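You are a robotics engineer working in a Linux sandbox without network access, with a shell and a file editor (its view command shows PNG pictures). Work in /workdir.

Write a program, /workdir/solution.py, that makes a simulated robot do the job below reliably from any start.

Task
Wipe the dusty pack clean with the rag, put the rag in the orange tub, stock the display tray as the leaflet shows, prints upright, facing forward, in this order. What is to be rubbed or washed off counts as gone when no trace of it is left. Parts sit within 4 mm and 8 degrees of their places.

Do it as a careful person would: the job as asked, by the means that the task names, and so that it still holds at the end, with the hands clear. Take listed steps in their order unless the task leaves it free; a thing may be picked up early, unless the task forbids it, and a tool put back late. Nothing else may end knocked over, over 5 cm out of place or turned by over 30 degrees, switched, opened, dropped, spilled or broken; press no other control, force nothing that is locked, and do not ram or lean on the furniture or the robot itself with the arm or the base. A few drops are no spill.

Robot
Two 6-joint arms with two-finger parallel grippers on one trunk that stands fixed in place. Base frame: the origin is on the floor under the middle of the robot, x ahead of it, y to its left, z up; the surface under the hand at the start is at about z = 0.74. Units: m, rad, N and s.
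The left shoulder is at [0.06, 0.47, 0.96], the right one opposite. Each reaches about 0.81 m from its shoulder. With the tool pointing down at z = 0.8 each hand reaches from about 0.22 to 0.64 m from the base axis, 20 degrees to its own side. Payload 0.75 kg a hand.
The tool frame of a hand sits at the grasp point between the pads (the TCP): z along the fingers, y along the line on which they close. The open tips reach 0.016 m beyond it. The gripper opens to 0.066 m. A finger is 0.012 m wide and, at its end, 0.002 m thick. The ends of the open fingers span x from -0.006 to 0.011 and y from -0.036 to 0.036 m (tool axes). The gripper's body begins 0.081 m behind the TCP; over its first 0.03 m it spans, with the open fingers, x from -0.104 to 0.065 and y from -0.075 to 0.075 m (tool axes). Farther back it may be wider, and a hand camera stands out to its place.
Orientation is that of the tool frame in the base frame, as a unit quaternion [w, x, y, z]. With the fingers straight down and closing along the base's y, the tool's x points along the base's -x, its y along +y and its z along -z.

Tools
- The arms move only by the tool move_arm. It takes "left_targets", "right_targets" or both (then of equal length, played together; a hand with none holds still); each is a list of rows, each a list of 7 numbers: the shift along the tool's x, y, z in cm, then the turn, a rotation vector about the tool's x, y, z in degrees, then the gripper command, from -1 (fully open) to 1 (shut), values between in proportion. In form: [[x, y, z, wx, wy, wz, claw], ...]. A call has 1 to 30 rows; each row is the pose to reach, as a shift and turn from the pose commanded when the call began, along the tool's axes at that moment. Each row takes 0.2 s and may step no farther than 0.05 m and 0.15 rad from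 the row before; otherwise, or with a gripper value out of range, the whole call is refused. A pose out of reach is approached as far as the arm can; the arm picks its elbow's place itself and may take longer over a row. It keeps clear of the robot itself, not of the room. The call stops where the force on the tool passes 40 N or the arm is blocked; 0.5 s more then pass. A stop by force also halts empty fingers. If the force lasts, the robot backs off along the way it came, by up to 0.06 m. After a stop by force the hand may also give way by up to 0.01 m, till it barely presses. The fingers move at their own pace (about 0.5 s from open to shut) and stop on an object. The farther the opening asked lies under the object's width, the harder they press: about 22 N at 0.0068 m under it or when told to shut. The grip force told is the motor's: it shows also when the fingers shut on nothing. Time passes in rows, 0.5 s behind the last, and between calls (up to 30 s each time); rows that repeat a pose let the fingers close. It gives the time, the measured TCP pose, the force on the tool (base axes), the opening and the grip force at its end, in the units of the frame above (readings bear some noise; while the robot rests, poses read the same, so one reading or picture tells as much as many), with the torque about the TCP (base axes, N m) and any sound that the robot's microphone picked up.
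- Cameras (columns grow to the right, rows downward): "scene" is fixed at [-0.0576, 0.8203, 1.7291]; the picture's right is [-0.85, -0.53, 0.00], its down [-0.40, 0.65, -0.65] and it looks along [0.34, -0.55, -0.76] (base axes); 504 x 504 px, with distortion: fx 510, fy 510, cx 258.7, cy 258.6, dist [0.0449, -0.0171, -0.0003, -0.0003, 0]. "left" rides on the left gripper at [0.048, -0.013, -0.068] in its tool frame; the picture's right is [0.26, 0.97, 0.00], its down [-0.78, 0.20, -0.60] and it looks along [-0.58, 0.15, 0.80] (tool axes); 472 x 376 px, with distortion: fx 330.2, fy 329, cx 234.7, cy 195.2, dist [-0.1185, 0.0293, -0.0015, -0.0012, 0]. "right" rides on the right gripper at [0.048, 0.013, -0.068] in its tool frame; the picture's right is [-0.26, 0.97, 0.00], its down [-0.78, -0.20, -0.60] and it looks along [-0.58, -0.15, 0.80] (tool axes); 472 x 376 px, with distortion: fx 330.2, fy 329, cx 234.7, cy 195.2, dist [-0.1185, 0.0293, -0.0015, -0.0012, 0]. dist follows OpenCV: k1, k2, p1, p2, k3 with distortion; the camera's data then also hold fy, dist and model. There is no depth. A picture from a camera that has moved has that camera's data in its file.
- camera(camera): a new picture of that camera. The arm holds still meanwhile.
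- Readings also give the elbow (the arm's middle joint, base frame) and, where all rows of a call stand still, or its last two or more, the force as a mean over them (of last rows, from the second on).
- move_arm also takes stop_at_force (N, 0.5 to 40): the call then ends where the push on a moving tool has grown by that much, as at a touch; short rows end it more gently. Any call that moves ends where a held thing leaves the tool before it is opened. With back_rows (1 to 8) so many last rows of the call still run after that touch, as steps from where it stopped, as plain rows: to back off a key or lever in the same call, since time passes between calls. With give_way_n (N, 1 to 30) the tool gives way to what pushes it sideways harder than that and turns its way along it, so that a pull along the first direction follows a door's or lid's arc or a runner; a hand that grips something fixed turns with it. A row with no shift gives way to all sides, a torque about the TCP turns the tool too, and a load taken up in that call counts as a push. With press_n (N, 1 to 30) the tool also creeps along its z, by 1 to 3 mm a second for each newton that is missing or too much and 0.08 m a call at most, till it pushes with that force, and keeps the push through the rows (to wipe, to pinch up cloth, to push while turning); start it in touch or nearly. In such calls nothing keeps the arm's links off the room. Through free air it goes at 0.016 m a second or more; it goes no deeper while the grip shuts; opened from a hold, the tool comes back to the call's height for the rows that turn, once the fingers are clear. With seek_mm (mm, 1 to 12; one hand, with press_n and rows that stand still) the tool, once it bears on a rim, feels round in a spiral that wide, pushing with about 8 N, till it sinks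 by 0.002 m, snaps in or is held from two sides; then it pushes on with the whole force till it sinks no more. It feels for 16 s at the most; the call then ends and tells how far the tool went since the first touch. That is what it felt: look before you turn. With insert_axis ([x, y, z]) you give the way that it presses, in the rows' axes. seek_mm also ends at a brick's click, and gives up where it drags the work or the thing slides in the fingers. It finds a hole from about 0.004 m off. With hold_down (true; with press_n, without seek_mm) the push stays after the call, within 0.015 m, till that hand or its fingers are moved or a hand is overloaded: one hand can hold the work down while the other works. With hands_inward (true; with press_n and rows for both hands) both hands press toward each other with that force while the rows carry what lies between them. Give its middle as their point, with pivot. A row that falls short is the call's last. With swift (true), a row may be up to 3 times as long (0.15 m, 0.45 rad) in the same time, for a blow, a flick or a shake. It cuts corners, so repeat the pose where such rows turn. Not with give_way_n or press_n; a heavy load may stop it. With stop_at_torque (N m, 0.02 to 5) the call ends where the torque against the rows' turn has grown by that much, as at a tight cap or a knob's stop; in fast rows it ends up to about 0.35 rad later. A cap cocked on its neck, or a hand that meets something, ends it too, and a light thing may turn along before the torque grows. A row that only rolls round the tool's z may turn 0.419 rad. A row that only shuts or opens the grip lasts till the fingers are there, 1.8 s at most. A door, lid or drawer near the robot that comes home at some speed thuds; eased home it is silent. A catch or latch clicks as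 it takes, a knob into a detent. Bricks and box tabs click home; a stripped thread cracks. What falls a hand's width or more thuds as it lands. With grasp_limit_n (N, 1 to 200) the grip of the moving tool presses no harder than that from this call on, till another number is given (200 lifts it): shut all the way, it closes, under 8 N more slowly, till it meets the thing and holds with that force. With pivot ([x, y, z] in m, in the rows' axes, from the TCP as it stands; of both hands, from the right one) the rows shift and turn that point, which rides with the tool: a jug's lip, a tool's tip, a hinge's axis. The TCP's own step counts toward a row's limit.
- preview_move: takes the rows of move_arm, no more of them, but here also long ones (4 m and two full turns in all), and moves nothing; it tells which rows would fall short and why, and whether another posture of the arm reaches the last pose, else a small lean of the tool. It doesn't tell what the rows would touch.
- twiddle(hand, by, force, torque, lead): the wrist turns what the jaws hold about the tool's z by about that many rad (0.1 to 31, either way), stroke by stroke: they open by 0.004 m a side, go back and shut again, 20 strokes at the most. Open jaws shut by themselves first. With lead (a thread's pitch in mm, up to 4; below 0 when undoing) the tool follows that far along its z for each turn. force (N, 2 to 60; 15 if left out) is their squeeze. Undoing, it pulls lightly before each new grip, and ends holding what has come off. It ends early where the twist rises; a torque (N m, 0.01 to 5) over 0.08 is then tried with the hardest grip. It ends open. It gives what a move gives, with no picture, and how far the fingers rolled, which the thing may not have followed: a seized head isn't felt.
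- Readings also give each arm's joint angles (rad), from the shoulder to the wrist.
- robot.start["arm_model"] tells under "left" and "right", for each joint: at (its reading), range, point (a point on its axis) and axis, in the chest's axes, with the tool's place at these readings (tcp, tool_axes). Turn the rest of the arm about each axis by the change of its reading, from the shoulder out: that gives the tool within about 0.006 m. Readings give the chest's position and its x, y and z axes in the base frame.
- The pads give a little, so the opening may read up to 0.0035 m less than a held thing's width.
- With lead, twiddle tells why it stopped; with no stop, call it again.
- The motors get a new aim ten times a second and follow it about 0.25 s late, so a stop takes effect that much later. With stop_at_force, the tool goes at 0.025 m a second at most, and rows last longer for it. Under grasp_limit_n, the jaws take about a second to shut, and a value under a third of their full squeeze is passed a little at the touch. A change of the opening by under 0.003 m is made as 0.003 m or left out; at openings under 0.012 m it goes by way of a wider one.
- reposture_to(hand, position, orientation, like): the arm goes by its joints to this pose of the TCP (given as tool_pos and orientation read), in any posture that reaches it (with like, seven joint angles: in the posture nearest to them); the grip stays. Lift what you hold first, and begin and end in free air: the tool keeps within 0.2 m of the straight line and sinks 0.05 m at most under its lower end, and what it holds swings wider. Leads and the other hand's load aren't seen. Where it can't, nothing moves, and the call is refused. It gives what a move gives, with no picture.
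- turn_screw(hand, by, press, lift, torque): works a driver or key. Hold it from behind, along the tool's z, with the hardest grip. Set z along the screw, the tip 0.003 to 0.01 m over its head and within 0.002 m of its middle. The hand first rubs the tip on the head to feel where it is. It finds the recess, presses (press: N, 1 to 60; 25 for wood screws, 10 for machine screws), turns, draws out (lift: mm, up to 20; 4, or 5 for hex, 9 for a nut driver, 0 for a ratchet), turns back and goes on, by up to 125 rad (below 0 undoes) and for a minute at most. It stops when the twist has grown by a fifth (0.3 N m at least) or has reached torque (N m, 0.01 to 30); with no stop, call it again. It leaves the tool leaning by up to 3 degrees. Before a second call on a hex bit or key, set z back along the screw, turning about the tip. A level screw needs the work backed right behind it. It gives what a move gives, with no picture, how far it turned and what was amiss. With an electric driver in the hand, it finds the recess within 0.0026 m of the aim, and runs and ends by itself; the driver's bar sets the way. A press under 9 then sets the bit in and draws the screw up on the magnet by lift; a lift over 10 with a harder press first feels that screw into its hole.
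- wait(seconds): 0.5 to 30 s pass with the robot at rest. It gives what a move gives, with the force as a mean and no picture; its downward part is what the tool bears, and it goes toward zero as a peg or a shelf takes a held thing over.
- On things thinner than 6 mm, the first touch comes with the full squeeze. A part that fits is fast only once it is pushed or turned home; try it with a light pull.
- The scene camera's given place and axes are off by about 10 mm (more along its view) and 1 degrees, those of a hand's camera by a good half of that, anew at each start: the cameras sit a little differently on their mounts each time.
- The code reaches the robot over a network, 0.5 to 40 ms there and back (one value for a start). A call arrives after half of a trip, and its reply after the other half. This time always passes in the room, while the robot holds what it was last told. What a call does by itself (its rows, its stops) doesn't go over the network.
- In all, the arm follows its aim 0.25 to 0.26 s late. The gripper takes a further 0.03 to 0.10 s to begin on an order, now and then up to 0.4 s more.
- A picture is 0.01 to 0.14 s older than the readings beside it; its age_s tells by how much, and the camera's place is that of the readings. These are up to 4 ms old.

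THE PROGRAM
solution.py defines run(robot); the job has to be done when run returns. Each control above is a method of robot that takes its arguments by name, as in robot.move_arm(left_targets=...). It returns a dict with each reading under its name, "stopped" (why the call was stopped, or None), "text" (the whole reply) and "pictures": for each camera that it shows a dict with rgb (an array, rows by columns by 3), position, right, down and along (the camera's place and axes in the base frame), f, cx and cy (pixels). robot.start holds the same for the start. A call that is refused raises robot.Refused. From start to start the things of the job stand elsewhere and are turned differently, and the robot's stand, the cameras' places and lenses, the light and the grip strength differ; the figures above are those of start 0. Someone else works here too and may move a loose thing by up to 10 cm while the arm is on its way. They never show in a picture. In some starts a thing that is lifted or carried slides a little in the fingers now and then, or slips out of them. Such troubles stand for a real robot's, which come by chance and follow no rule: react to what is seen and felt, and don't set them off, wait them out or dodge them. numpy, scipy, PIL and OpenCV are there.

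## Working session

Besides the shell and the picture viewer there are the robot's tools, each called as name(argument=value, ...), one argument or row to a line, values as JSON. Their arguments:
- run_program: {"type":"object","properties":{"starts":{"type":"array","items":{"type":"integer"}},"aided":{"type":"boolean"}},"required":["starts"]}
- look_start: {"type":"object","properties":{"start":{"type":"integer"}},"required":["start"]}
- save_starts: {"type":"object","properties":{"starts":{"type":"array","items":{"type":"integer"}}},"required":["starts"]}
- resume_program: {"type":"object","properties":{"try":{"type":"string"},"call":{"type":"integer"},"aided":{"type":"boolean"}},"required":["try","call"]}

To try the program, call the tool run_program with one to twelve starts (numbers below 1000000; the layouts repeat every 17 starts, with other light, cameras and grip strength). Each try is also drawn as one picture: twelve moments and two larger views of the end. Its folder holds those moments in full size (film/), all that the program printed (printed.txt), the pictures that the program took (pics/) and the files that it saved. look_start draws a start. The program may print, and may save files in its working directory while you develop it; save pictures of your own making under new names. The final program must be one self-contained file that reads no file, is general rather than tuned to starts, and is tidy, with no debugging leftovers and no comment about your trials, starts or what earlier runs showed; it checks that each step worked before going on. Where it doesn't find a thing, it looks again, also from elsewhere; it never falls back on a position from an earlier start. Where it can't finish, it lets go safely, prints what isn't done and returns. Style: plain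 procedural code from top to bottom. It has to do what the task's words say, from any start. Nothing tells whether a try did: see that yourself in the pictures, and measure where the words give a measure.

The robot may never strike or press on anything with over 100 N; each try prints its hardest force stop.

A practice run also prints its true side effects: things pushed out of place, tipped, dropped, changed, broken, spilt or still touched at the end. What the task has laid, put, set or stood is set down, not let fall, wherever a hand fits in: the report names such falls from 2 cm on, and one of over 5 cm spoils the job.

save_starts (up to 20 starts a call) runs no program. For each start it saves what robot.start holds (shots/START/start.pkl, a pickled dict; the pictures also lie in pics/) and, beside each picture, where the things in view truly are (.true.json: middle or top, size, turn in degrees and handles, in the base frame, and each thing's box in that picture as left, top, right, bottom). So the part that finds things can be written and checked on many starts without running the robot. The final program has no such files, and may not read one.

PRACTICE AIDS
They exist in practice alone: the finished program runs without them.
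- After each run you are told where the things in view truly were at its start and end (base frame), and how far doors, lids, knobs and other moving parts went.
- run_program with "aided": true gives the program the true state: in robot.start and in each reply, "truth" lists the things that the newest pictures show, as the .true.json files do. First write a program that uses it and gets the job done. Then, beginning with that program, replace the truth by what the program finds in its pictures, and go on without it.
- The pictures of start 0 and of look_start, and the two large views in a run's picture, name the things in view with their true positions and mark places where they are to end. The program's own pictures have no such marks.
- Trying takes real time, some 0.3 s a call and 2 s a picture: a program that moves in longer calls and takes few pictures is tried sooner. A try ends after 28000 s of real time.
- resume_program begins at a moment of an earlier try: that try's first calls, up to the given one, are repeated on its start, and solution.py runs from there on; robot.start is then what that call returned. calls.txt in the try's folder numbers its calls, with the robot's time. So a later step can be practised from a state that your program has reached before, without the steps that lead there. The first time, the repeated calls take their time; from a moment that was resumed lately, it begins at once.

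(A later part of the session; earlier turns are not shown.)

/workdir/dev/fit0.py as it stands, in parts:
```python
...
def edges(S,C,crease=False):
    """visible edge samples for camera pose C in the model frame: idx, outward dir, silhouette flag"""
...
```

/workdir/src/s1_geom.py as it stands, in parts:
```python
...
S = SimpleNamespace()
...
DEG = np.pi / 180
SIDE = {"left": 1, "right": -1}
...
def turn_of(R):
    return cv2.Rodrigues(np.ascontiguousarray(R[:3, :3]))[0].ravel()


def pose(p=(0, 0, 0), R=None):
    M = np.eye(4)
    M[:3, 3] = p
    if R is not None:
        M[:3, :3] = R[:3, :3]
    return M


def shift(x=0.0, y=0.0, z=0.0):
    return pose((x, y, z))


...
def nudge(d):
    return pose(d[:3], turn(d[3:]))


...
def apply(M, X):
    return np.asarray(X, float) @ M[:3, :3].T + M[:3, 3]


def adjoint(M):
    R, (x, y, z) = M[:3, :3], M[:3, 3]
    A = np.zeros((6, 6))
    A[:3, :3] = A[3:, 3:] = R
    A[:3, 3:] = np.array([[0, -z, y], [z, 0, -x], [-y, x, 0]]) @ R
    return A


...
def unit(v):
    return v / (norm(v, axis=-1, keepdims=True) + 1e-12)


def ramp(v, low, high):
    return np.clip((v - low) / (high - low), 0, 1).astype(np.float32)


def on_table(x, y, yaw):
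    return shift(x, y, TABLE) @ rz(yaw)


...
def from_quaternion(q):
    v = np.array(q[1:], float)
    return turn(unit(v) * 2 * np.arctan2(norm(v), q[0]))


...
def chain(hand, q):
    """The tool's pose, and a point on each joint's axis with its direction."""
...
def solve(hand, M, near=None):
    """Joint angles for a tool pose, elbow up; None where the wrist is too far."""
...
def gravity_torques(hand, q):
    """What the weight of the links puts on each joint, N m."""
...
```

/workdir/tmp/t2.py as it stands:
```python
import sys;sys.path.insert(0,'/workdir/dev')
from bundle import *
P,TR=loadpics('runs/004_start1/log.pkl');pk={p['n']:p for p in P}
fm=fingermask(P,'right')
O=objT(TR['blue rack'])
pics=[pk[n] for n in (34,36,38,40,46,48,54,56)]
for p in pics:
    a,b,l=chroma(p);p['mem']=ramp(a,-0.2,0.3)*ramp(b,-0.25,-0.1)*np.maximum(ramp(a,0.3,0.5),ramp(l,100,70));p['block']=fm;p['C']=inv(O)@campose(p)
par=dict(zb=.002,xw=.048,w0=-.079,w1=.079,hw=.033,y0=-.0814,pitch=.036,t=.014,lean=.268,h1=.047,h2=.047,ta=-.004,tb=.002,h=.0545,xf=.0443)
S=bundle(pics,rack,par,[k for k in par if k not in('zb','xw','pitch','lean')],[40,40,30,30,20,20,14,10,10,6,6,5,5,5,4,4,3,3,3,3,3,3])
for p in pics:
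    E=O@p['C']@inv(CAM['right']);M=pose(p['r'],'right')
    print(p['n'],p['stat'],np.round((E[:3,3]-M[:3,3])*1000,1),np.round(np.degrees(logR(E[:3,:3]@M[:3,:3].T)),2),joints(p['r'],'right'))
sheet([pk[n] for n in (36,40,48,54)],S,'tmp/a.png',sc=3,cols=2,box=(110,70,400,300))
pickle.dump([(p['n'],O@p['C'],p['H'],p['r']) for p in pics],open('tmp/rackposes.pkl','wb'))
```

View /workdir/tmp/b.png

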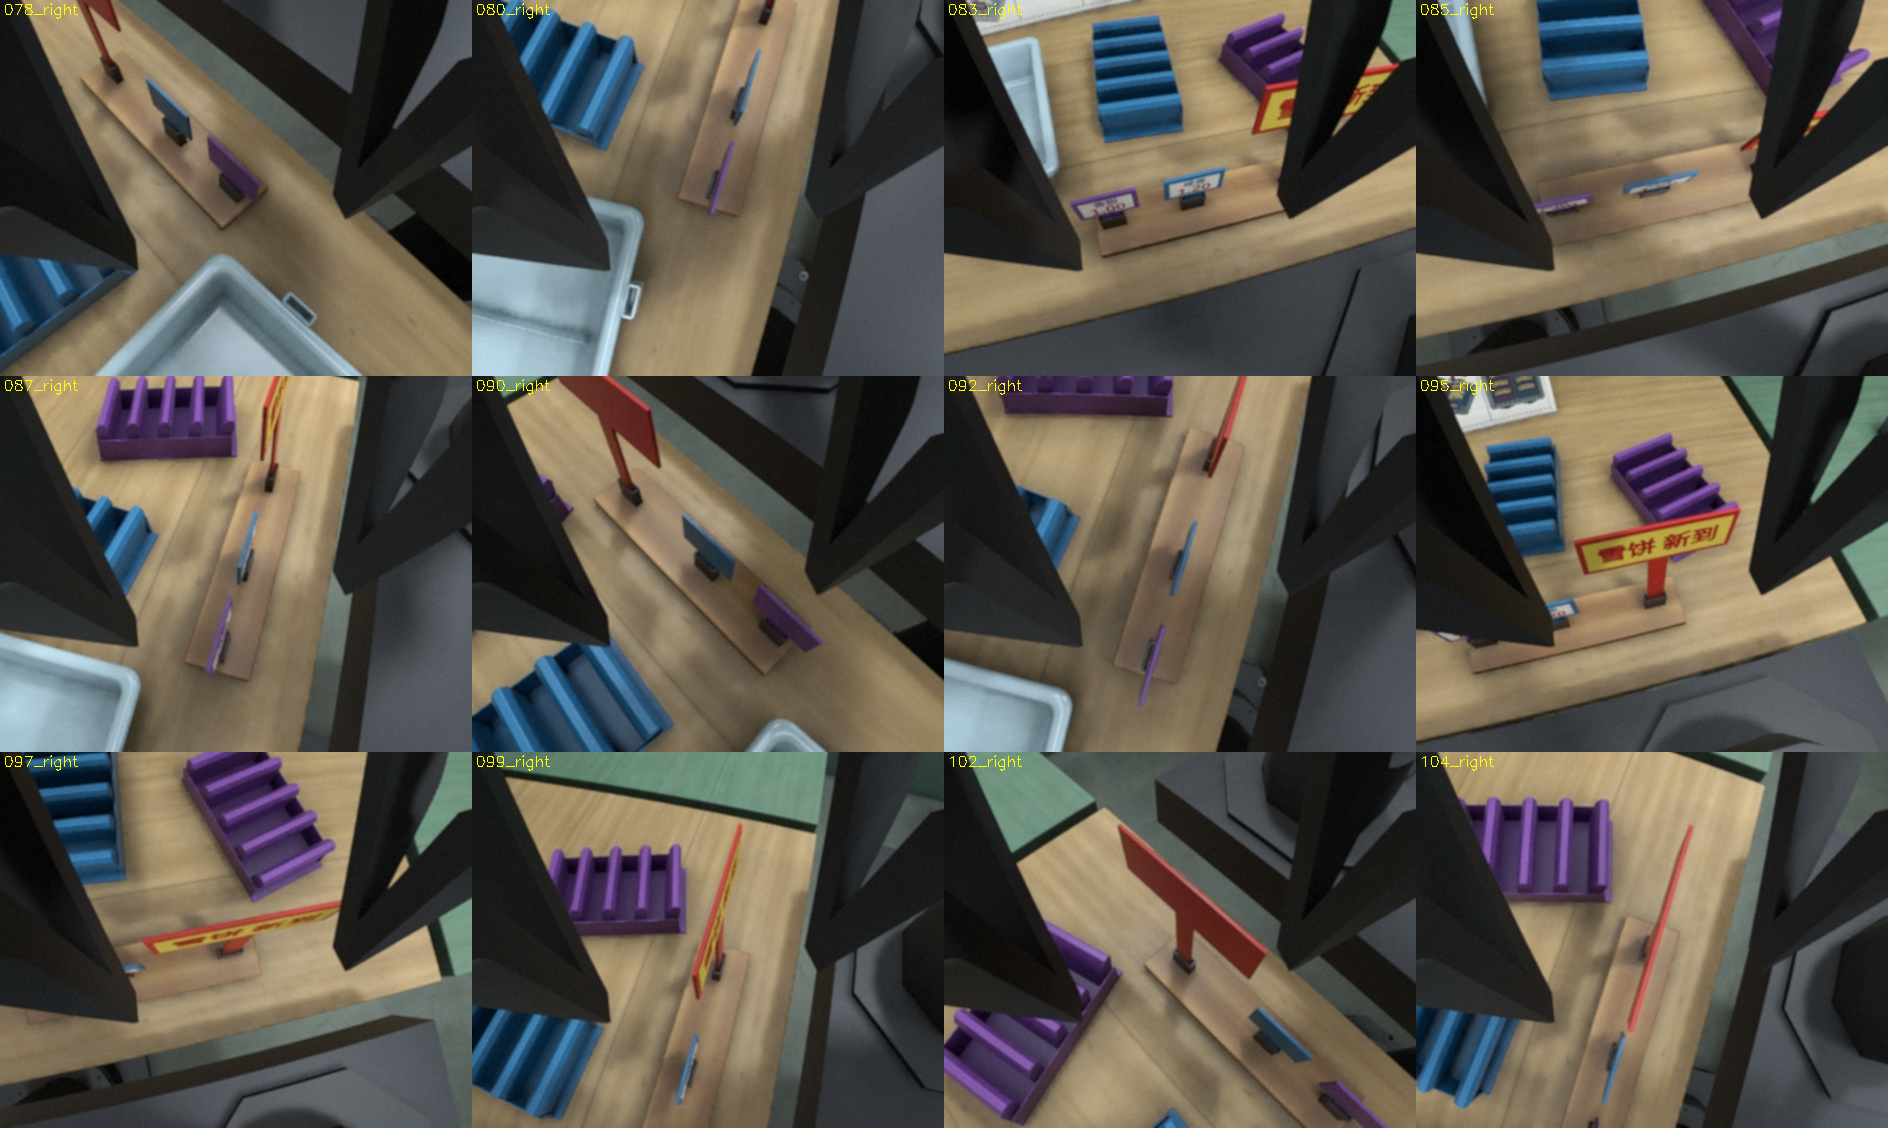

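```bash
cd /workdir/src && cat > s2_shapes.py <<'E'

# ---------------------------------------------------------------- shapes, as convex parts in mm

def box(x0, x1, y0, y1, z0, z1):
    return [(x, y, z) for x in (x0, x1) for y in (y0, y1) for z in (z0, z1)]


def rounded(a, b, r, z):
    return [(sx * (a - r + r * np.cos(t)), sy * (b - r + r * np.sin(t)), z)
            for sx in (-1, 1) for sy in (-1, 1) for t in np.linspace(0, np.pi / 2, 4)]


def planes_of(parts):
    planes = [np.unique(ConvexHull(part).equations.round(7), axis=0) for part in parts]
    most = max(len(p) for p in planes)
    return np.array([np.vstack([p] + [p[:1]] * (most - len(p))) for p in planes])


def shape(colour, outlined, plain=(), step=4.0):
    """A shape whose outlined parts have that colour; plain parts only hide and block."""
    outlined = [np.array(part, float) / 1000 for part in outlined]
    parts = outlined + [np.array(part, float) / 1000 for part in plain]
    samples = []
    for corners in outlined:
        hull = ConvexHull(corners)
        for face, (triangle, neighbours) in enumerate(zip(hull.simplices, hull.neighbors)):
            for k, other in enumerate(neighbours):
                n1, n2 = hull.equations[face, :3], hull.equations[other, :3]
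                a, b = corners[triangle[k - 1]], corners[triangle[k - 2]]
                count = round(norm(b - a) * 1000 / step)
                if other > face and n1 @ n2 < 0.9999:
                    samples += [(a + (b - a) * (i + 0.5) / count, unit(b - a), n1, n2)
                                for i in range(count)]
    points, along, face1, face2 = np.array(samples).transpose(1, 0, 2)
    corners = np.vstack(parts)
    middle = (corners.min(0) + corners.max(0)) / 2
    return SimpleNamespace(colour=colour, outlined=outlined, parts=parts, planes=planes_of(parts),
                           points=points, along=along, face1=face1, face2=face2,
                           middle=middle, radius=norm(corners - middle, axis=1).max())


def finger_parts(side):
    def section(z):
        t = (16 - z) / 46
        return [(x, side * y, z) for x in (-1.5 - 16 * t, 8.6 + 9.3 * t) for y in (4.3 * t, 1.6 + 20 * t)]
    return [section(16) + section(-24)], [section(-24) + section(-62)]


def rack_parts(x=0):
    parts = [box(x - 48, x + 48, -85.5, 85.5, 0, 2), box(x - 48, x - 46.5, -79, 79, 0, 33),
             box(x + 46.5, x + 48, -79, 79, 0, 33)]
    profile = ((-7, 0), (7, 0), (5.6, 47), (19.6, 47), (10.6, 54.3), (16.8, 54.3))
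    for fin in range(5):
        parts.append([(x + dx, 36 * fin - 81.4 + y, z) for dx in (-44.3, 44.3) for y, z in profile])
    return parts


def tray_parts():
    rim = rounded(121.5, 107.5, 13, 47.2) + rounded(121.5, 107.5, 13, 52.5) + rounded(118.5, 104.5, 10, 55)
    sockets = [box(-64, -40, -117, -105, 30.6, 55.5), box(40, 64, -117, -105, 30.6, 55.5),
               box(-12, 12, 105, 117, 30.6, 55.5)]
    return [rim] + sockets, [rounded(103, 87.8, 4, 0) + rounded(113, 97.8, 7, 48)]

E
cat > s3_est.py <<'E'

# ---------------------------------------------------------------- what is known of arms and things

def enter(name, parent, M, spread, form=None):
    """Put a frame at M in its parent, with that spread in its 3 shifts and 3 turns."""
    if name not in S.things:
        size = len(S.x)
        S.things[name] = SimpleNamespace(at=slice(size, size + 6), form=form, arm=None)
        S.x, S.P = np.pad(S.x, (0, 6)), np.pad(S.P, (0, 6))
    thing = S.things[name]
    thing.parent, thing.pose, thing.known = parent, M, True
    S.x[thing.at] = S.P[thing.at, :] = S.P[:, thing.at] = 0
    loosen(name, spread)


def loosen(name, spread):
    at = S.things[name].at
    S.P[at, at] += np.diag(np.square(spread))


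def spread_of(shifts, degrees):
    return np.r_[np.broadcast_to(shifts, 3), np.broadcast_to(degrees, 3) * DEG]


def flat(distance, degrees):
    return spread_of((distance, distance, 0), (0, 0, degrees))


def frame(name):
    """Pose of a frame, and how it twists in the room with each state of the filter."""
    if name is None:
        return np.eye(4), np.zeros((6, len(S.x)))
    thing = S.things[name]
    M, J = frame(thing.parent)
    if thing.arm:
        flex = S.things[thing.arm + " flex"].at
        tool, points, axes = chain(thing.arm, S.q[thing.arm] + joint_errors(thing.arm, S.load[thing.arm]))
        axes = axes @ M[:3, :3].T
        J[:, thing.at] = np.vstack([np.cross(apply(M, points), axes).T, axes.T])
        J[:, flex] = J[:, thing.at] * S.load[thing.arm]
        return M @ tool, J
    M = M @ thing.pose @ nudge(S.x[thing.at])
    J[:, thing.at] = adjoint(M)
    return M, J


def where(name, within=None):
    return frame(name)[0] if within is None else inv(frame(within)[0]) @ frame(name)[0]


def joint_errors(hand, load):
    return S.x[S.things[hand + " joints"].at] + S.x[S.things[hand + " flex"].at] * load


def doubt(name, within):
    """Spread of a thing's pose against another frame, in the thing's own axes."""
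    M, J = frame(name)
    J = adjoint(inv(M)) @ (J - frame(within)[1])
    return np.sqrt(np.maximum(np.diag(J @ S.P @ J.T), 0))


def hand_to(name, parent, spread):
    """From now on the thing rides with another frame."""
    (M, J), (N, K), thing = frame(name), frame(parent), S.things[name]
    F = np.eye(len(S.x))
    F[thing.at] = adjoint(inv(M)) @ (J - K)
    S.P = F @ S.P @ F.T
    thing.parent, thing.pose, S.x[thing.at] = parent, inv(N) @ M, 0
    loosen(name, spread)


def rides_with(name, root):
    return name is not None and (name == root or rides_with(S.things[name].parent, root))


def family(root):
    return [name for name, thing in S.things.items() if thing.form and thing.known and rides_with(name, root)]


def note_arm(hand, tool):
    """Take in where the motors say the tool is; part of its error fades as the arm moves."""
    q = solve(hand, tool, S.q[hand])
    if q is not None:
        at, keep = S.things[hand].at, np.exp(-abs(q - S.q[hand]).sum() / 1.0)
        S.x[at] *= keep
        S.P[at, :] *= keep
        S.P[:, at] *= keep
        loosen(hand, spread_of(0.0004, 0.1) * np.sqrt(1 - keep ** 2))
        S.q[hand], S.load[hand] = q, gravity_torques(hand, q)


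def note_reply(reply):
    S.reply = reply
    for hand in SIDE:
        S.q[hand] = np.delete(reply[hand + "_joint angles"], 2) * 0.0 + S.q[hand]
        note_arm(hand, read_tool(reply, hand))
        S.opening[hand] = reply[hand + "_opening"]
        for side in (-1, 1):
            S.things[f"{hand} finger {side}"].pose = shift(y=side * S.opening[hand] / 2)


def read_tool(reply, hand):
    return pose(reply[hand + "_tool_pos"], from_quaternion(reply[hand + "_orientation"]))


def read_camera(picture):
    u, _, v = np.linalg.svd(np.array([picture["right"], picture["down"], picture["along"]]).T)
    return pose(picture["position"], u @ v)


def begin(robot):
    start = robot.start
    S.robot, S.things, S.x, S.P = robot, {}, np.zeros(0), np.zeros((0, 0))
    S.q, S.load, S.opening, S.mount = {}, {}, {}, {}
    enter("scene camera", None, read_camera(start["pictures"]["scene"]), spread_of((0.01, 0.01, 0.02), 1))
    for hand in SIDE:
        S.q[hand] = np.delete(start[hand + "_joint angles"], 2)
        S.mount[hand] = inv(read_tool(start, hand)) @ read_camera(start["pictures"][hand])
        enter(hand + " base", None, np.eye(4), spread_of(0.005, 0.25))
        enter(hand + " flex", None, np.eye(4), np.array([0, 1.5, 1.5, 5, 5, 0]) / 1000)
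        enter(hand + " joints", hand + " base", np.eye(4), np.array([1, 1, 1, 2.5, 2.5, 2.5]) * DEG)
        S.things[hand + " joints"].arm = hand
        enter(hand, hand + " joints", np.eye(4), spread_of(0.0004, 0.1))
        enter(hand + " camera", hand, S.mount[hand], spread_of((0.004, 0.004, 0.008), 0.5))
        for side in (-1, 1):
            enter(f"{hand} finger {side}", hand, np.eye(4), np.zeros(6), shape("black", *finger_parts(side), step=2))
    note_reply(start)


# ---------------------------------------------------------------- pictures

def view_of(camera, picture):
    """A picture with its lens and, for each colour, how much every pixel has of it."""
    rgb = picture["rgb"].astype(np.float32)
    soft = cv2.GaussianBlur(rgb, (0, 0), 0.7)
    logs = np.log(soft + 6)
    blue, green = logs[..., 2] - logs[..., 0], logs[..., 1] - (logs[..., 0] + logs[..., 2]) / 2
    bright = soft.max(2)
    colours = {
        "black": ramp(bright, 95, 45),
        "grey": ramp(blue, -0.15, 0.0) * ramp(blue, 0.6, 0.45) * ramp(abs(green - 0.04), 0.14, 0.1) * ramp(bright, 70, 100),
        "white": ramp(abs(blue), 0.25, 0.15) * ramp(abs(green), 0.14, 0.08) * ramp(bright, 90, 120),
        "blue": ramp(blue, 0.3, 0.7) * ramp(green, -0.1, 0.05),
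        "purple": ramp(green, -0.1, -0.3) * ramp(blue, -0.45, -0.2),
        "red": ramp(green, -0.12, -0.3) * ramp(blue, -0.4, -0.7),
        "orange": ramp(blue, -0.62, -0.8) * ramp(green, -0.25, -0.15) * ramp(green, 0.1, 0.05),
        "green": ramp(green, 0.09, 0.16) * ramp(abs(blue + 0.05), 0.35, 0.25) * ramp(bright, 60, 90),
    }
    colours["print"] = np.maximum(colours["blue"], colours["purple"])
    robot = ramp(bright, 95, 75) * ramp(abs(blue), 0.35, 0.25) * ramp(abs(green), 0.16, 0.1)
    return SimpleNamespace(camera=camera + " camera", picture=picture, rgb=rgb, colours=colours, robot=robot,
                           light=cv2.GaussianBlur((rgb / 255) ** 2.2, (0, 0), 0.7), size=np.array(rgb.shape[1::-1]))


def snap(camera):
    picture = S.robot.camera(camera=camera)["pictures"][camera]
    if camera in SIDE:
        note_arm(camera, read_camera(picture) @ inv(S.mount[camera]))
    return view_of(camera, picture)


def pixels(view, X):
    """Where points, given in the camera's frame, show; far outside if they do not."""
    p = view.picture
    x, y = np.moveaxis(X[..., :2] / np.maximum(X[..., 2:], 0.005), -1, 0)
    x, y = np.clip(x, -1.5, 1.5), np.clip(y, -1.5, 1.5)
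    r = np.minimum(x * x + y * y, 1.5)
    k1, k2, p1, p2, k3 = p.get("dist", np.zeros(5))
    gain = 1 + r * (k1 + r * (k2 + r * k3))
    return np.stack([p["f"] * (x * gain + 2 * p1 * x * y + p2 * (r + 2 * x * x)) + p["cx"],
                     p.get("fy", p["f"]) * (y * gain + p1 * (r + 2 * y * y) + 2 * p2 * x * y) + p["cy"]], -1)


def in_picture(view, uv, margin=0):
    return ((uv >= margin) & (uv <= view.size - 1 - margin)).all(-1)


def sample(image, uv):
    return cv2.remap(image, uv.astype(np.float32), None, cv2.INTER_LINEAR, borderMode=cv2.BORDER_REPLICATE)


def first_hits(planes, eye, rays):
    """For each ray, at what multiple of it the first of the convex parts is met."""
    gap = -(planes[..., :3] @ eye + planes[..., 3])
    rate = (rays @ planes[..., :3].reshape(-1, 3).T).reshape(len(rays), *gap.shape) + 1e-12
    t = gap / rate
    enters, leaves = np.where(rate < 0, t, -np.inf).max(2), np.where(rate > 0, t, np.inf).min(2)
    return np.where((enters < leaves) & (leaves > 0), enters, np.inf).min(1)


def hidden(view, X, skip=()):
    """Which points of the room the known things hide from the camera."""
    eye = where(view.camera)[:3, 3]
    rays, covered = X - eye, np.zeros(len(X), bool)
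    for name in family_of_all():
        if name not in skip:
            M, form = where(name), S.things[name].form
            near = norm(np.cross(unit(rays), apply(M, form.middle) - eye), axis=1) < form.radius
            if near.any():
                reach = first_hits(form.planes, apply(inv(M), eye), rays[near] @ M[:3, :3])
                covered[near] |= reach < 1 - 0.001 / norm(rays[near], axis=1)
    return covered


def family_of_all():
    return [name for name, thing in S.things.items() if thing.form and thing.known]


def outline(view, name):
    """The samples of a thing's outline that should show, with their outward directions."""
    form, M, C = S.things[name].form, where(name), where(view.camera)
    eye = apply(inv(M), C[:3, 3])
    rays = form.points - eye
    keep = ((form.face1 * rays).sum(1) < 0) != ((form.face2 * rays).sum(1) < 0)
    keep &= in_picture(view, pixels(view, apply(inv(C) @ M, form.points)), 3)
    index = np.nonzero(keep)[0]
    rays, far = rays[index], norm(rays[index], axis=1)
    out = unit(np.cross(form.along[index], rays))
    out *= np.sign((out * (form.face1 + form.face2)[index]).sum(1))[:, None]
    keep = first_hits(form.planes, eye, rays) > 1 - 0.0004 / far
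    for angle in (0.002, 0.008):
        keep &= np.isinf(first_hits(form.planes[:len(form.outlined)], eye, rays + out * far[:, None] * angle))
    index, out, far = index[keep], out[keep], far[keep, None]
    keep = np.ones(len(index), bool)
    for angle in (-0.008, 0.008):
        keep &= ~hidden(view, apply(M, form.points[index] + out * far * angle), [name])
    return form.points[index[keep]], form.along[index[keep]], out[keep]


def find_edges(view, name, samples, span):
    """Look along each sample's normal for the rim of the thing's colour.

    Gives the normals, how far out the rim lies in pixels, and how clear it is."""
    points, along, out = samples
    to_camera = where(name, view.camera)
    uv, ahead, beside = pixels(view, apply(to_camera, [points, points + along * 1e-4, points + out * 1e-4]))
    normal = unit((ahead - uv)[:, ::-1] * (1, -1))
    normal *= np.sign((normal * (beside - uv)).sum(1))[:, None]
    steps = np.arange(-span - 3, span + 3.1, 0.5)
    line = uv[:, None] + steps[:, None] * normal[:, None]
    has, light = sample(view.colours[S.things[name].form.colour], line), sample(view.light, line)
    slope = norm(light[:, 7:-5] - light[:, 5:-7], axis=2) + 1e-6
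    drop = np.clip(np.maximum(has[:, :-12], has[:, 3:-9]) - np.minimum(has[:, 12:], has[:, 9:-3]), 0, 1)
    drop *= in_picture(view, line[:, 6:-6], 2)
    steps, row = steps[6:-6], np.arange(len(uv))[:, None]
    best = (drop * np.sqrt(slope / slope.max(1, keepdims=True)) * np.exp(-0.5 * (steps / span) ** 2)).argmax(1)
    clear, best = drop[row[:, 0], best], best.astype(float)
    for _ in range(2):
        around = np.clip(best.round().astype(int)[:, None] + np.arange(-3, 4), 0, len(steps) - 1)
        weight = (slope[row, around] / slope[row, around].max(1, keepdims=True)) ** 3
        best = (weight * around).sum(1) / weight.sum(1)
    return normal, steps[0] + best / 2, np.where(clear > 0.3, clear, 0)


def adjust(view, names, spans):
    """Correct the filter so that the outlines of these things lie on the picture's edges.

    Gives how surprising the correction was, as a squared number of spreads."""
    before, size = S.x.copy(), len(S.x)
    for k, span in enumerate(spans):
        if k == 0 or (span != spans[k - 1] and spans[k - 1] > 4):
            samples = {name: outline(view, name) for name in names}
        C, K = frame(view.camera)
        H, pull = np.zeros((size, size)), np.zeros(size)
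        for name in names:
            if len(samples[name][0]):
                M, J = frame(name)
                normal, offset, clear = find_edges(view, name, samples[name], span)
                X = apply(inv(C) @ M, samples[name][0])
                slope = np.c_[normal, -(normal * X[:, :2]).sum(1) / X[:, 2]] * view.picture["f"] / X[:, 2:]
                slope = slope @ (inv(M) @ C)[:3, :3].T
                rows = np.c_[slope, np.cross(samples[name][0], slope)]
                noise = max(0.7, span / 4)
                weight = clear / noise ** 2 / (1 + (offset / noise) ** 2)
                h, g = rows.T @ (rows * weight[:, None]), rows.T @ (weight * offset)
                floor = inv(np.eye(6) + h @ np.diag(spread_of(0.0001, 0.05) ** 2))
                J = adjoint(inv(M)) @ (J - K)
                H += J.T @ floor @ h @ J
                pull += J.T @ floor @ g
        gain = inv(np.eye(size) + H @ S.P)
        force = gain @ (pull + H @ (S.x - before))
        S.x = before + S.P @ force
    S.P = S.P @ gain
    S.P = (S.P + S.P.T) / 2
    return force @ (S.x - before)


def agreement(view, names):
    """How many outline samples of these things should show, and the share that does."""
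    fits = [np.zeros(0)]
    for name in names:
        samples = outline(view, name)
        if len(samples[0]):
            _, offset, clear = find_edges(view, name, samples, 3)
            fits.append((clear > 0) & (abs(offset) < 1.2))
    fits = np.concatenate(fits)
    return len(fits), fits.sum() / max(len(fits), 1)

E
sed -i '/np.delete(reply\[hand + "_joint angles"\], 2) \* 0.0/d' s3_est.py
cat > /workdir/dev/dv.py <<'E'
# dev helpers (exec'd after the src files)
import pickle,sys,os,time
np.set_printoptions(precision=2,suppress=True,linewidth=170)
def overlay(view,names=None,sc=2,rot=True):
    im=cv2.resize(np.ascontiguousarray(view.picture['rgb'][:,:,::-1]),None,fx=sc,fy=sc,interpolation=cv2.INTER_CUBIC)
    for name in (names if names is not None else family_of_all()):
        s=outline(view,name)
        if not len(s[0]): continue
        uv=pixels(view,apply(where(name,view.camera),s[0]));_,off,cl=find_edges(view,name,s,3)
        for a,o,c in zip(uv,off,cl):
            cv2.circle(im,tuple(np.round(((a+.5)*sc-.5)*8).astype(int).tolist()),8,(0,255,0) if c>0 and abs(o)<1.2 else (0,0,255),-1,cv2.LINE_AA,3)
    return im[::-1,::-1].copy() if rot and view.camera!='scene camera' else im
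def sheet(ims,name,cols=3):
    H=max(i.shape[0] for i in ims);W=max(i.shape[1] for i in ims);M=np.zeros(((len(ims)+cols-1)//cols*H,cols*W,3),np.uint8)
    for k,im in enumerate(ims): M[k//cols*H:k//cols*H+im.shape[0],k%cols*W:k%cols*W+im.shape[1]]=im
    cv2.imwrite(name,M)
def label(im,t): cv2.putText(im,str(t),(3,14),0,0.5,(0,255,255),1);return im
def show(M): return np.r_[M[:3,3]*1000,turn_of(M)/DEG].round(1)
E
cat > /workdir/dev/load.py <<'E'
import glob
for _f in sorted(glob.glob('/workdir/src/s[1-9]*.py'))+['/workdir/dev/dv.py']: exec(compile(open(_f).read(),_f,'exec'))
E
cd /workdir; cat > tmp/u4.py <<'E'
exec(open('/workdir/dev/load.py').read())
L=pickle.load(open('runs/004_start1/log.pkl','rb'))
begin(SimpleNamespace(start=L[0][2]))
for h in SIDE:
    v=view_of(h,L[0][2]['pictures'][h]);F=[f'{h} finger -1',f'{h} finger 1']
    print(adjust(v,F,[40,40,30,20,14,10,6,4,3,3]),agreement(v,F),S.x[S.things[h+' camera'].at]*1000)
enter('tray',None,on_table(.422,-.094,-86*DEG),flat(.001,.5),shape('grey',*tray_parts()))
enter('blue rack',None,on_table(.466,-.318,86*DEG),flat(.005,2),shape('blue',rack_parts()))
enter('purple rack',None,on_table(.423,-.511,107*DEG),flat(.005,2),shape('purple',rack_parts()))
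ims=[];V=[]
for n,e in enumerate(L[1:],1):
    if e[0]!='camera': note_reply(e[2]);continue
    c=e[1]['camera'];p=e[2]['pictures'][c];note_arm(c,read_camera(p)@inv(S.mount[c]));v=view_of(c,p);t=time.time()
    N=['tray','blue rack','purple rack']+[f'{c} finger -1',f'{c} finger 1'];A=where(c)
    first=len(V)<1 or c=='left' and V[-1][1].camera!='left camera'
    su=adjust(v,N,[40,40,30,20,14,10,6,4,3,3] if first or len(V)<4 or n>=89 else [10,6,4,3,3])
    print(n,round(su,1),[(k,round(a,2)) for k,a in[agreement(v,[m]) for m in N]],show(inv(A)@where(c)),round(time.time()-t,2))
    V.append((n,v,dict(S.q),S.x.copy()))
    if n in(3,17,38,50,71,99): ims.append(label(overlay(v,sc=1),n))
for k,t in S.things.items(): print(k,S.x[t.at]*1000,np.sqrt(np.diag(S.P)[t.at])*1000) if 'finger' not in k else 0
sheet(ims,'tmp/a.png')
pickle.dump((V,S.things,S.x,S.P),open('tmp/v004.pkl','wb'))
E
python tmp/u4.py 2>&1 | sed 's/np.float64//g' | cut -c1-170
```

```text
1.3087498281237009 (93, (0.967741935483871)) [-1.5  -0.04 -5.39  3.85  1.65  6.06]
1.83564206967499 (96, (0.9166666666666666)) [ 1.29  2.63 -8.39  3.43 -0.46  1.83]
3 3.9 [(220, (0.95)), (23, (1.0)), (0, (0.0)), (48, (1.0)), (48, (0.98))] [ 5.9  9.   0.1 -2.  -2.5 -0.7] 0.2
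5 1.3 [(185, (0.95)), (70, (0.2)), (0, (0.0)), (48, (0.98)), (48, (0.96))] [-0.  -0.   0.1 -0.   0.   0.2] 0.19
7 98.0 [(171, (1.0)), (71, (0.13)), (0, (0.0)), (48, (1.0)), (48, (0.98))] [ 0.6 -2.4  0.3 -0.1 -0.1 -0.7] 0.18
9 1.4 [(175, (0.99)), (0, (0.0)), (0, (0.0)), (48, (1.0)), (48, (0.98))] [ 0.1 -0.1 -0.4 -0.1  0.1  0.1] 0.16
11 1.0 [(184, (0.97)), (0, (0.0)), (0, (0.0)), (48, (0.98)), (48, (1.0))] [ 0.1 -0.4  0.1  0.  -0.  -0. ] 0.08
13 6.0 [(188, (0.99)), (87, (0.03)), (0, (0.0)), (48, (1.0)), (48, (0.98))] [-0.3 -1.  -0.4 -0.1 -0.1 -0.1] 0.09
15 1.1 [(209, (0.66)), (15, (0.93)), (0, (0.0)), (48, (0.94)), (48, (0.94))] [ 0.5  0.1  0.1 -0.  -0.  -0. ] 0.1
17 11.7 [(185, (0.67)), (66, (0.32)), (0, (0.0)), (48, (0.96)), (48, (0.92))] [-0.1 -1.2  0.7 -0.1 -0.1 -0.2] 0.09
19 0.9 [(106, (0.85)), (0, (0.0)), (0, (0.0)), (48, (0.92)), (48, (1.0))] [-0.1  0.2  0.2  0.   0.1 -0. ] 0.08
21 0.3 [(56, (0.98)), (0, (0.0)), (0, (0.0)), (48, (1.0)), (48, (0.94))] [-0.2  0.1 -0.  -0.   0.   0. ] 0.07
23 2.4 [(78, (0.96)), (0, (0.0)), (0, (0.0)), (48, (1.0)), (48, (0.98))] [-0.3 -0.6 -0.1 -0.   0.1  0. ] 0.09
25 0.9 [(93, (0.7)), (57, (0.02)), (0, (0.0)), (48, (0.98)), (48, (0.83))] [ 0.2  0.2 -0.1 -0.   0.   0. ] 0.11
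27 0.1 [(44, (0.89)), (0, (0.0)), (0, (0.0)), (48, (0.96)), (48, (1.0))] [ 0.   0.1  0.  -0.   0.  -0. ] 0.1
29 1.3 [(92, (0.79)), (2, (0.5)), (0, (0.0)), (48, (1.0)), (48, (0.96))] [-0.3 -0.2 -0.4  0.  -0.   0. ] 0.1
31 1.7 [(37, (1.0)), (0, (0.0)), (0, (0.0)), (48, (1.0)), (48, (1.0))] [ 0.4 -0.2  0.5  0.   0.  -0. ] 0.08
34 20.4 [(41, (0.9)), (164, (0.29)), (47, (1.0)), (48, (0.88)), (48, (1.0))] [ 1.3 -1.1  0.1  0.1  0.   0.1] 0.11
36 16.0 [(17, (1.0)), (153, (0.25)), (58, (1.0)), (48, (0.81)), (48, (0.77))] [ 1.2 -1.1  0.1  0.1  0.1  0.3] 0.11
38 19.1 [(55, (0.8)), (169, (0.19)), (63, (0.86)), (48, (0.98)), (48, (0.9))] [ 0.9 -0.8 -0.3 -0.1 -0.   0.2] 0.1
40 23.3 [(118, (0.92)), (195, (0.34)), (21, (0.86)), (48, (0.98)), (48, (0.96))] [ 1.2 -0.3  0.1 -0.1 -0.2  0.2] 0.1
42 25.5 [(53, (0.53)), (117, (0.25)), (36, (0.86)), (48, (1.0)), (48, (1.0))] [ 0.7 -0.6  1.7  0.1  0.1 -0. ] 0.1
44 13.7 [(83, (0.89)), (171, (0.24)), (62, (0.97)), (48, (1.0)), (48, (0.83))] [ 0.8 -0.6 -0.5 -0.1 -0.   0.2] 0.11
46 10.7 [(41, (1.0)), (190, (0.31)), (90, (0.72)), (48, (0.81)), (48, (0.98))] [ 1.1  0.3 -0.1  0.  -0.1  0.1] 0.11
48 20.5 [(52, (0.98)), (193, (0.25)), (195, (0.85)), (48, (0.77)), (48, (1.0))] [ 1.  -0.1 -1.4  0.1 -0.   0.1] 0.12
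50 6.7 [(40, (0.7)), (119, (0.25)), (58, (0.97)), (48, (0.71)), (48, (1.0))] [-0.1  0.5 -0.6 -0.1  0.  -0.2] 0.1
52 4.1 [(33, (0.91)), (125, (0.2)), (80, (0.98)), (48, (0.81)), (48, (0.98))] [-0.3 -0.  -0.3  0.1 -0.  -0. ] 0.11
54 22.1 [(66, (0.59)), (211, (0.31)), (211, (0.85)), (48, (0.69)), (48, (1.0))] [ 1.3  0.  -0.3  0.1 -0.2  0.2] 0.12
56 10.4 [(42, (1.0)), (197, (0.24)), (79, (0.8)), (48, (0.83)), (48, (1.0))] [ 0.9  0.1 -0.5  0.1  0.1  0.1] 0.11
59 12.6 [(129, (0.98)), (205, (0.54)), (47, (0.83)), (48, (0.9)), (48, (0.94))] [ 1.1  0.1 -0.5  0.  -0.   0.1] 0.11
61 4.1 [(52, (0.96)), (105, (0.43)), (5, (0.6)), (48, (1.0)), (48, (1.0))] [ 0.8 -0.2  0.1  0.   0.   0.1] 0.1
63 15.9 [(61, (0.74)), (136, (0.26)), (116, (0.94)), (48, (0.88)), (48, (0.94))] [ 0.8 -0.4  0.1 -0.  -0.2  0.2] 0.11
65 9.0 [(70, (0.99)), (62, (0.0)), (1, (0.0)), (48, (0.65)), (48, (0.92))] [ 0.2 -0.1  0.2  0.2  0.1 -0.2] 0.09
67 6.5 [(52, (0.96)), (102, (0.27)), (0, (0.0)), (48, (0.77)), (48, (1.0))] [ 0.5 -0.5 -0.2 -0.   0.1  0.2] 0.1
69 9.8 [(71, (0.97)), (172, (0.52)), (133, (0.71)), (48, (1.0)), (48, (1.0))] [ 0.2 -0.8  0.  -0.1  0.   0.1] 0.12
71 9.3 [(21, (1.0)), (92, (0.62)), (63, (0.98)), (48, (0.94)), (48, (1.0))] [ 0.4 -0.7 -0.1  0.   0.   0.2] 0.11
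73 5.4 [(44, (1.0)), (62, (0.4)), (206, (0.93)), (48, (0.67)), (48, (0.88))] [ 0.1 -0.3 -0.4  0.1  0.1  0.1] 0.12
75 4.0 [(16, (1.0)), (64, (0.39)), (24, (1.0)), (48, (0.58)), (48, (0.9))] [ 0.2 -0.1 -0.5 -0.   0.   0.1] 0.1
77 5.6 [(35, (1.0)), (37, (0.46)), (108, (0.9)), (48, (0.69)), (48, (0.94))] [ 0.2 -0.6 -0.3  0.1 -0.   0.1] 0.1
79 7.6 [(0, (0.0)), (154, (0.38)), (216, (0.71)), (48, (0.96)), (48, (0.83))] [-0.6 -0.5  0.7  0.1  0.1  0.1] 0.12
81 4.1 [(0, (0.0)), (91, (0.25)), (190, (0.99)), (48, (0.96)), (48, (0.98))] [ 0.1 -0.3  0.4  0.1  0.1  0. ] 0.11
83 5.5 [(0, (0.0)), (62, (0.68)), (171, (0.98)), (48, (0.83)), (48, (0.79))] [-0.6 -0.1  0.4  0.1  0.1  0.1] 0.11
85 1.9 [(0, (0.0)), (16, (0.25)), (143, (0.99)), (48, (0.58)), (48, (0.79))] [-0.3 -0.2 -0.2  0.  -0.1 -0. ] 0.1
87 6.1 [(0, (0.0)), (48, (0.77)), (143, (0.98)), (48, (0.83)), (48, (0.94))] [-0.6 -0.1  0.2  0.   0.1  0.2] 0.11
89 3.7 [(23, (1.0)), (0, (0.0)), (0, (0.0)), (46, (0.98)), (47, (0.98))] [-8.6  2.8 -2.  -1.2 -3.   4.2] 0.16
91 3.4 [(23, (1.0)), (0, (0.0)), (0, (0.0)), (46, (1.0)), (47, (0.98))] [-1.1  4.4 -1.6 -0.1  0.9 -0.4] 0.17
93 3.9 [(61, (0.84)), (0, (0.0)), (0, (0.0)), (46, (0.96)), (47, (1.0))] [  6.8 -11.6   2.3  -0.1   0.1   0.3] 0.22
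95 3.2 [(117, (0.85)), (0, (0.0)), (0, (0.0)), (46, (1.0)), (47, (0.94))] [-0.8  1.5  4.   0.  -0.2 -0.2] 0.22
97 7.3 [(52, (0.98)), (0, (0.0)), (0, (0.0)), (46, (1.0)), (47, (0.98))] [ 0.8  0.9  0.5  0.6  0.2 -0.1] 0.2
99 19.6 [(215, (0.67)), (155, (0.78)), (154, (0.94)), (46, (1.0)), (47, (0.87))] [ 4.1  2.6  3.4 -0.2 -0.2  0.2] 0.38
101 3.5 [(46, (0.83)), (0, (0.0)), (0, (0.0)), (46, (0.96)), (47, (1.0))] [-1.   1.3 -1.2  0.  -0.1  0.1] 0.42
103 11.6 [(14, (0.43)), (0, (0.0)), (0, (0.0)), (46, (0.89)), (47, (0.98))] [-0.  -2.1  0.1  0.1  0.2  0.1] 0.15
105 1.7 [(22, (1.0)), (0, (0.0)), (0, (0.0)), (46, (0.98)), (47, (0.98))] [ 0.2  0.5  0.1 -0.1  0.  -0. ] 0.15
Traceback (most recent call last):
  File "/workdir/tmp/u4.py", line 13, in <module>
    c=e[1]['camera'];p=e[2]['pictures'][c];note_arm(c,read_camera(p)@inv(S.mount[c]));v=view_of(c,p);t=time.time()
                                                                         ~~~~~~~^^^
KeyError: 'scene'
```

```bash
cd /workdir; sed -i "s/    c=e\[1\]\['camera'\];p=/    if e[1]['camera']=='scene': continue\n    c=e[1]['camera'];p=/" tmp/u4.py; python tmp/u4.py 2>&1 | sed 's/np.float64//g' | cut -c1-170 | tail -14; grep -n "blue" tmp/t2.py | head
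```

```text
scene camera [0. 0. 0. 0. 0. 0.] [10.   10.   20.   17.45 17.45 17.45]
left base [-6.22 -4.29 -3.73 -6.42  1.07  1.76] [3.41 2.68 2.03 1.94 2.93 4.09]
left flex [ 0.    0.49  0.58  0.77 -1.08  0.  ] [0.   0.7  1.37 4.3  4.83 0.  ]
left joints [  4.29  -0.91  -9.61 -29.25 -12.77 -82.42] [5.85 9.31 6.85 1.53 4.24 3.76]
left [ 0.06  0.24  0.14 -1.14  0.31 -0.11] [0.4  0.34 0.38 1.46 1.71 1.67]
left camera [-1.47  0.08 -5.43  5.15  1.37  6.37] [0.14 0.08 0.09 0.79 1.35 0.55]
right base [-5.09 -1.04  0.36  2.12 -1.46 -1.08] [2.5  1.95 0.66 0.93 1.09 4.  ]
right flex [ 0.   -0.95  0.89 -2.9  -0.75  0.  ] [0.   0.15 0.83 2.55 2.55 0.  ]
right joints [ 12.69  12.14 -10.33 -18.24 -48.    -1.74] [5.45 2.66 2.74 0.54 1.23 0.88]
right [-0.4  -0.12  0.27  0.38  0.68  3.15] [0.3  0.31 0.3  1.18 1.23 1.08]
right camera [ 1.38  2.5  -8.4   2.29 -1.24  2.05] [0.06 0.03 0.04 0.32 0.55 0.26]
tray [-0.06  2.09 -0.    0.    0.    7.17] [0.92 0.93  nan  nan  nan 4.35]
blue rack [ -5.02  -2.4   -0.     0.     0.   -33.24] [1.   1.25  nan 0.   0.   4.42]
purple rack [-2.86 -2.6  -0.    0.    0.   16.21] [1.01 1.9  0.   0.   0.   4.42]
5:O=objT(TR['blue rack'])
```

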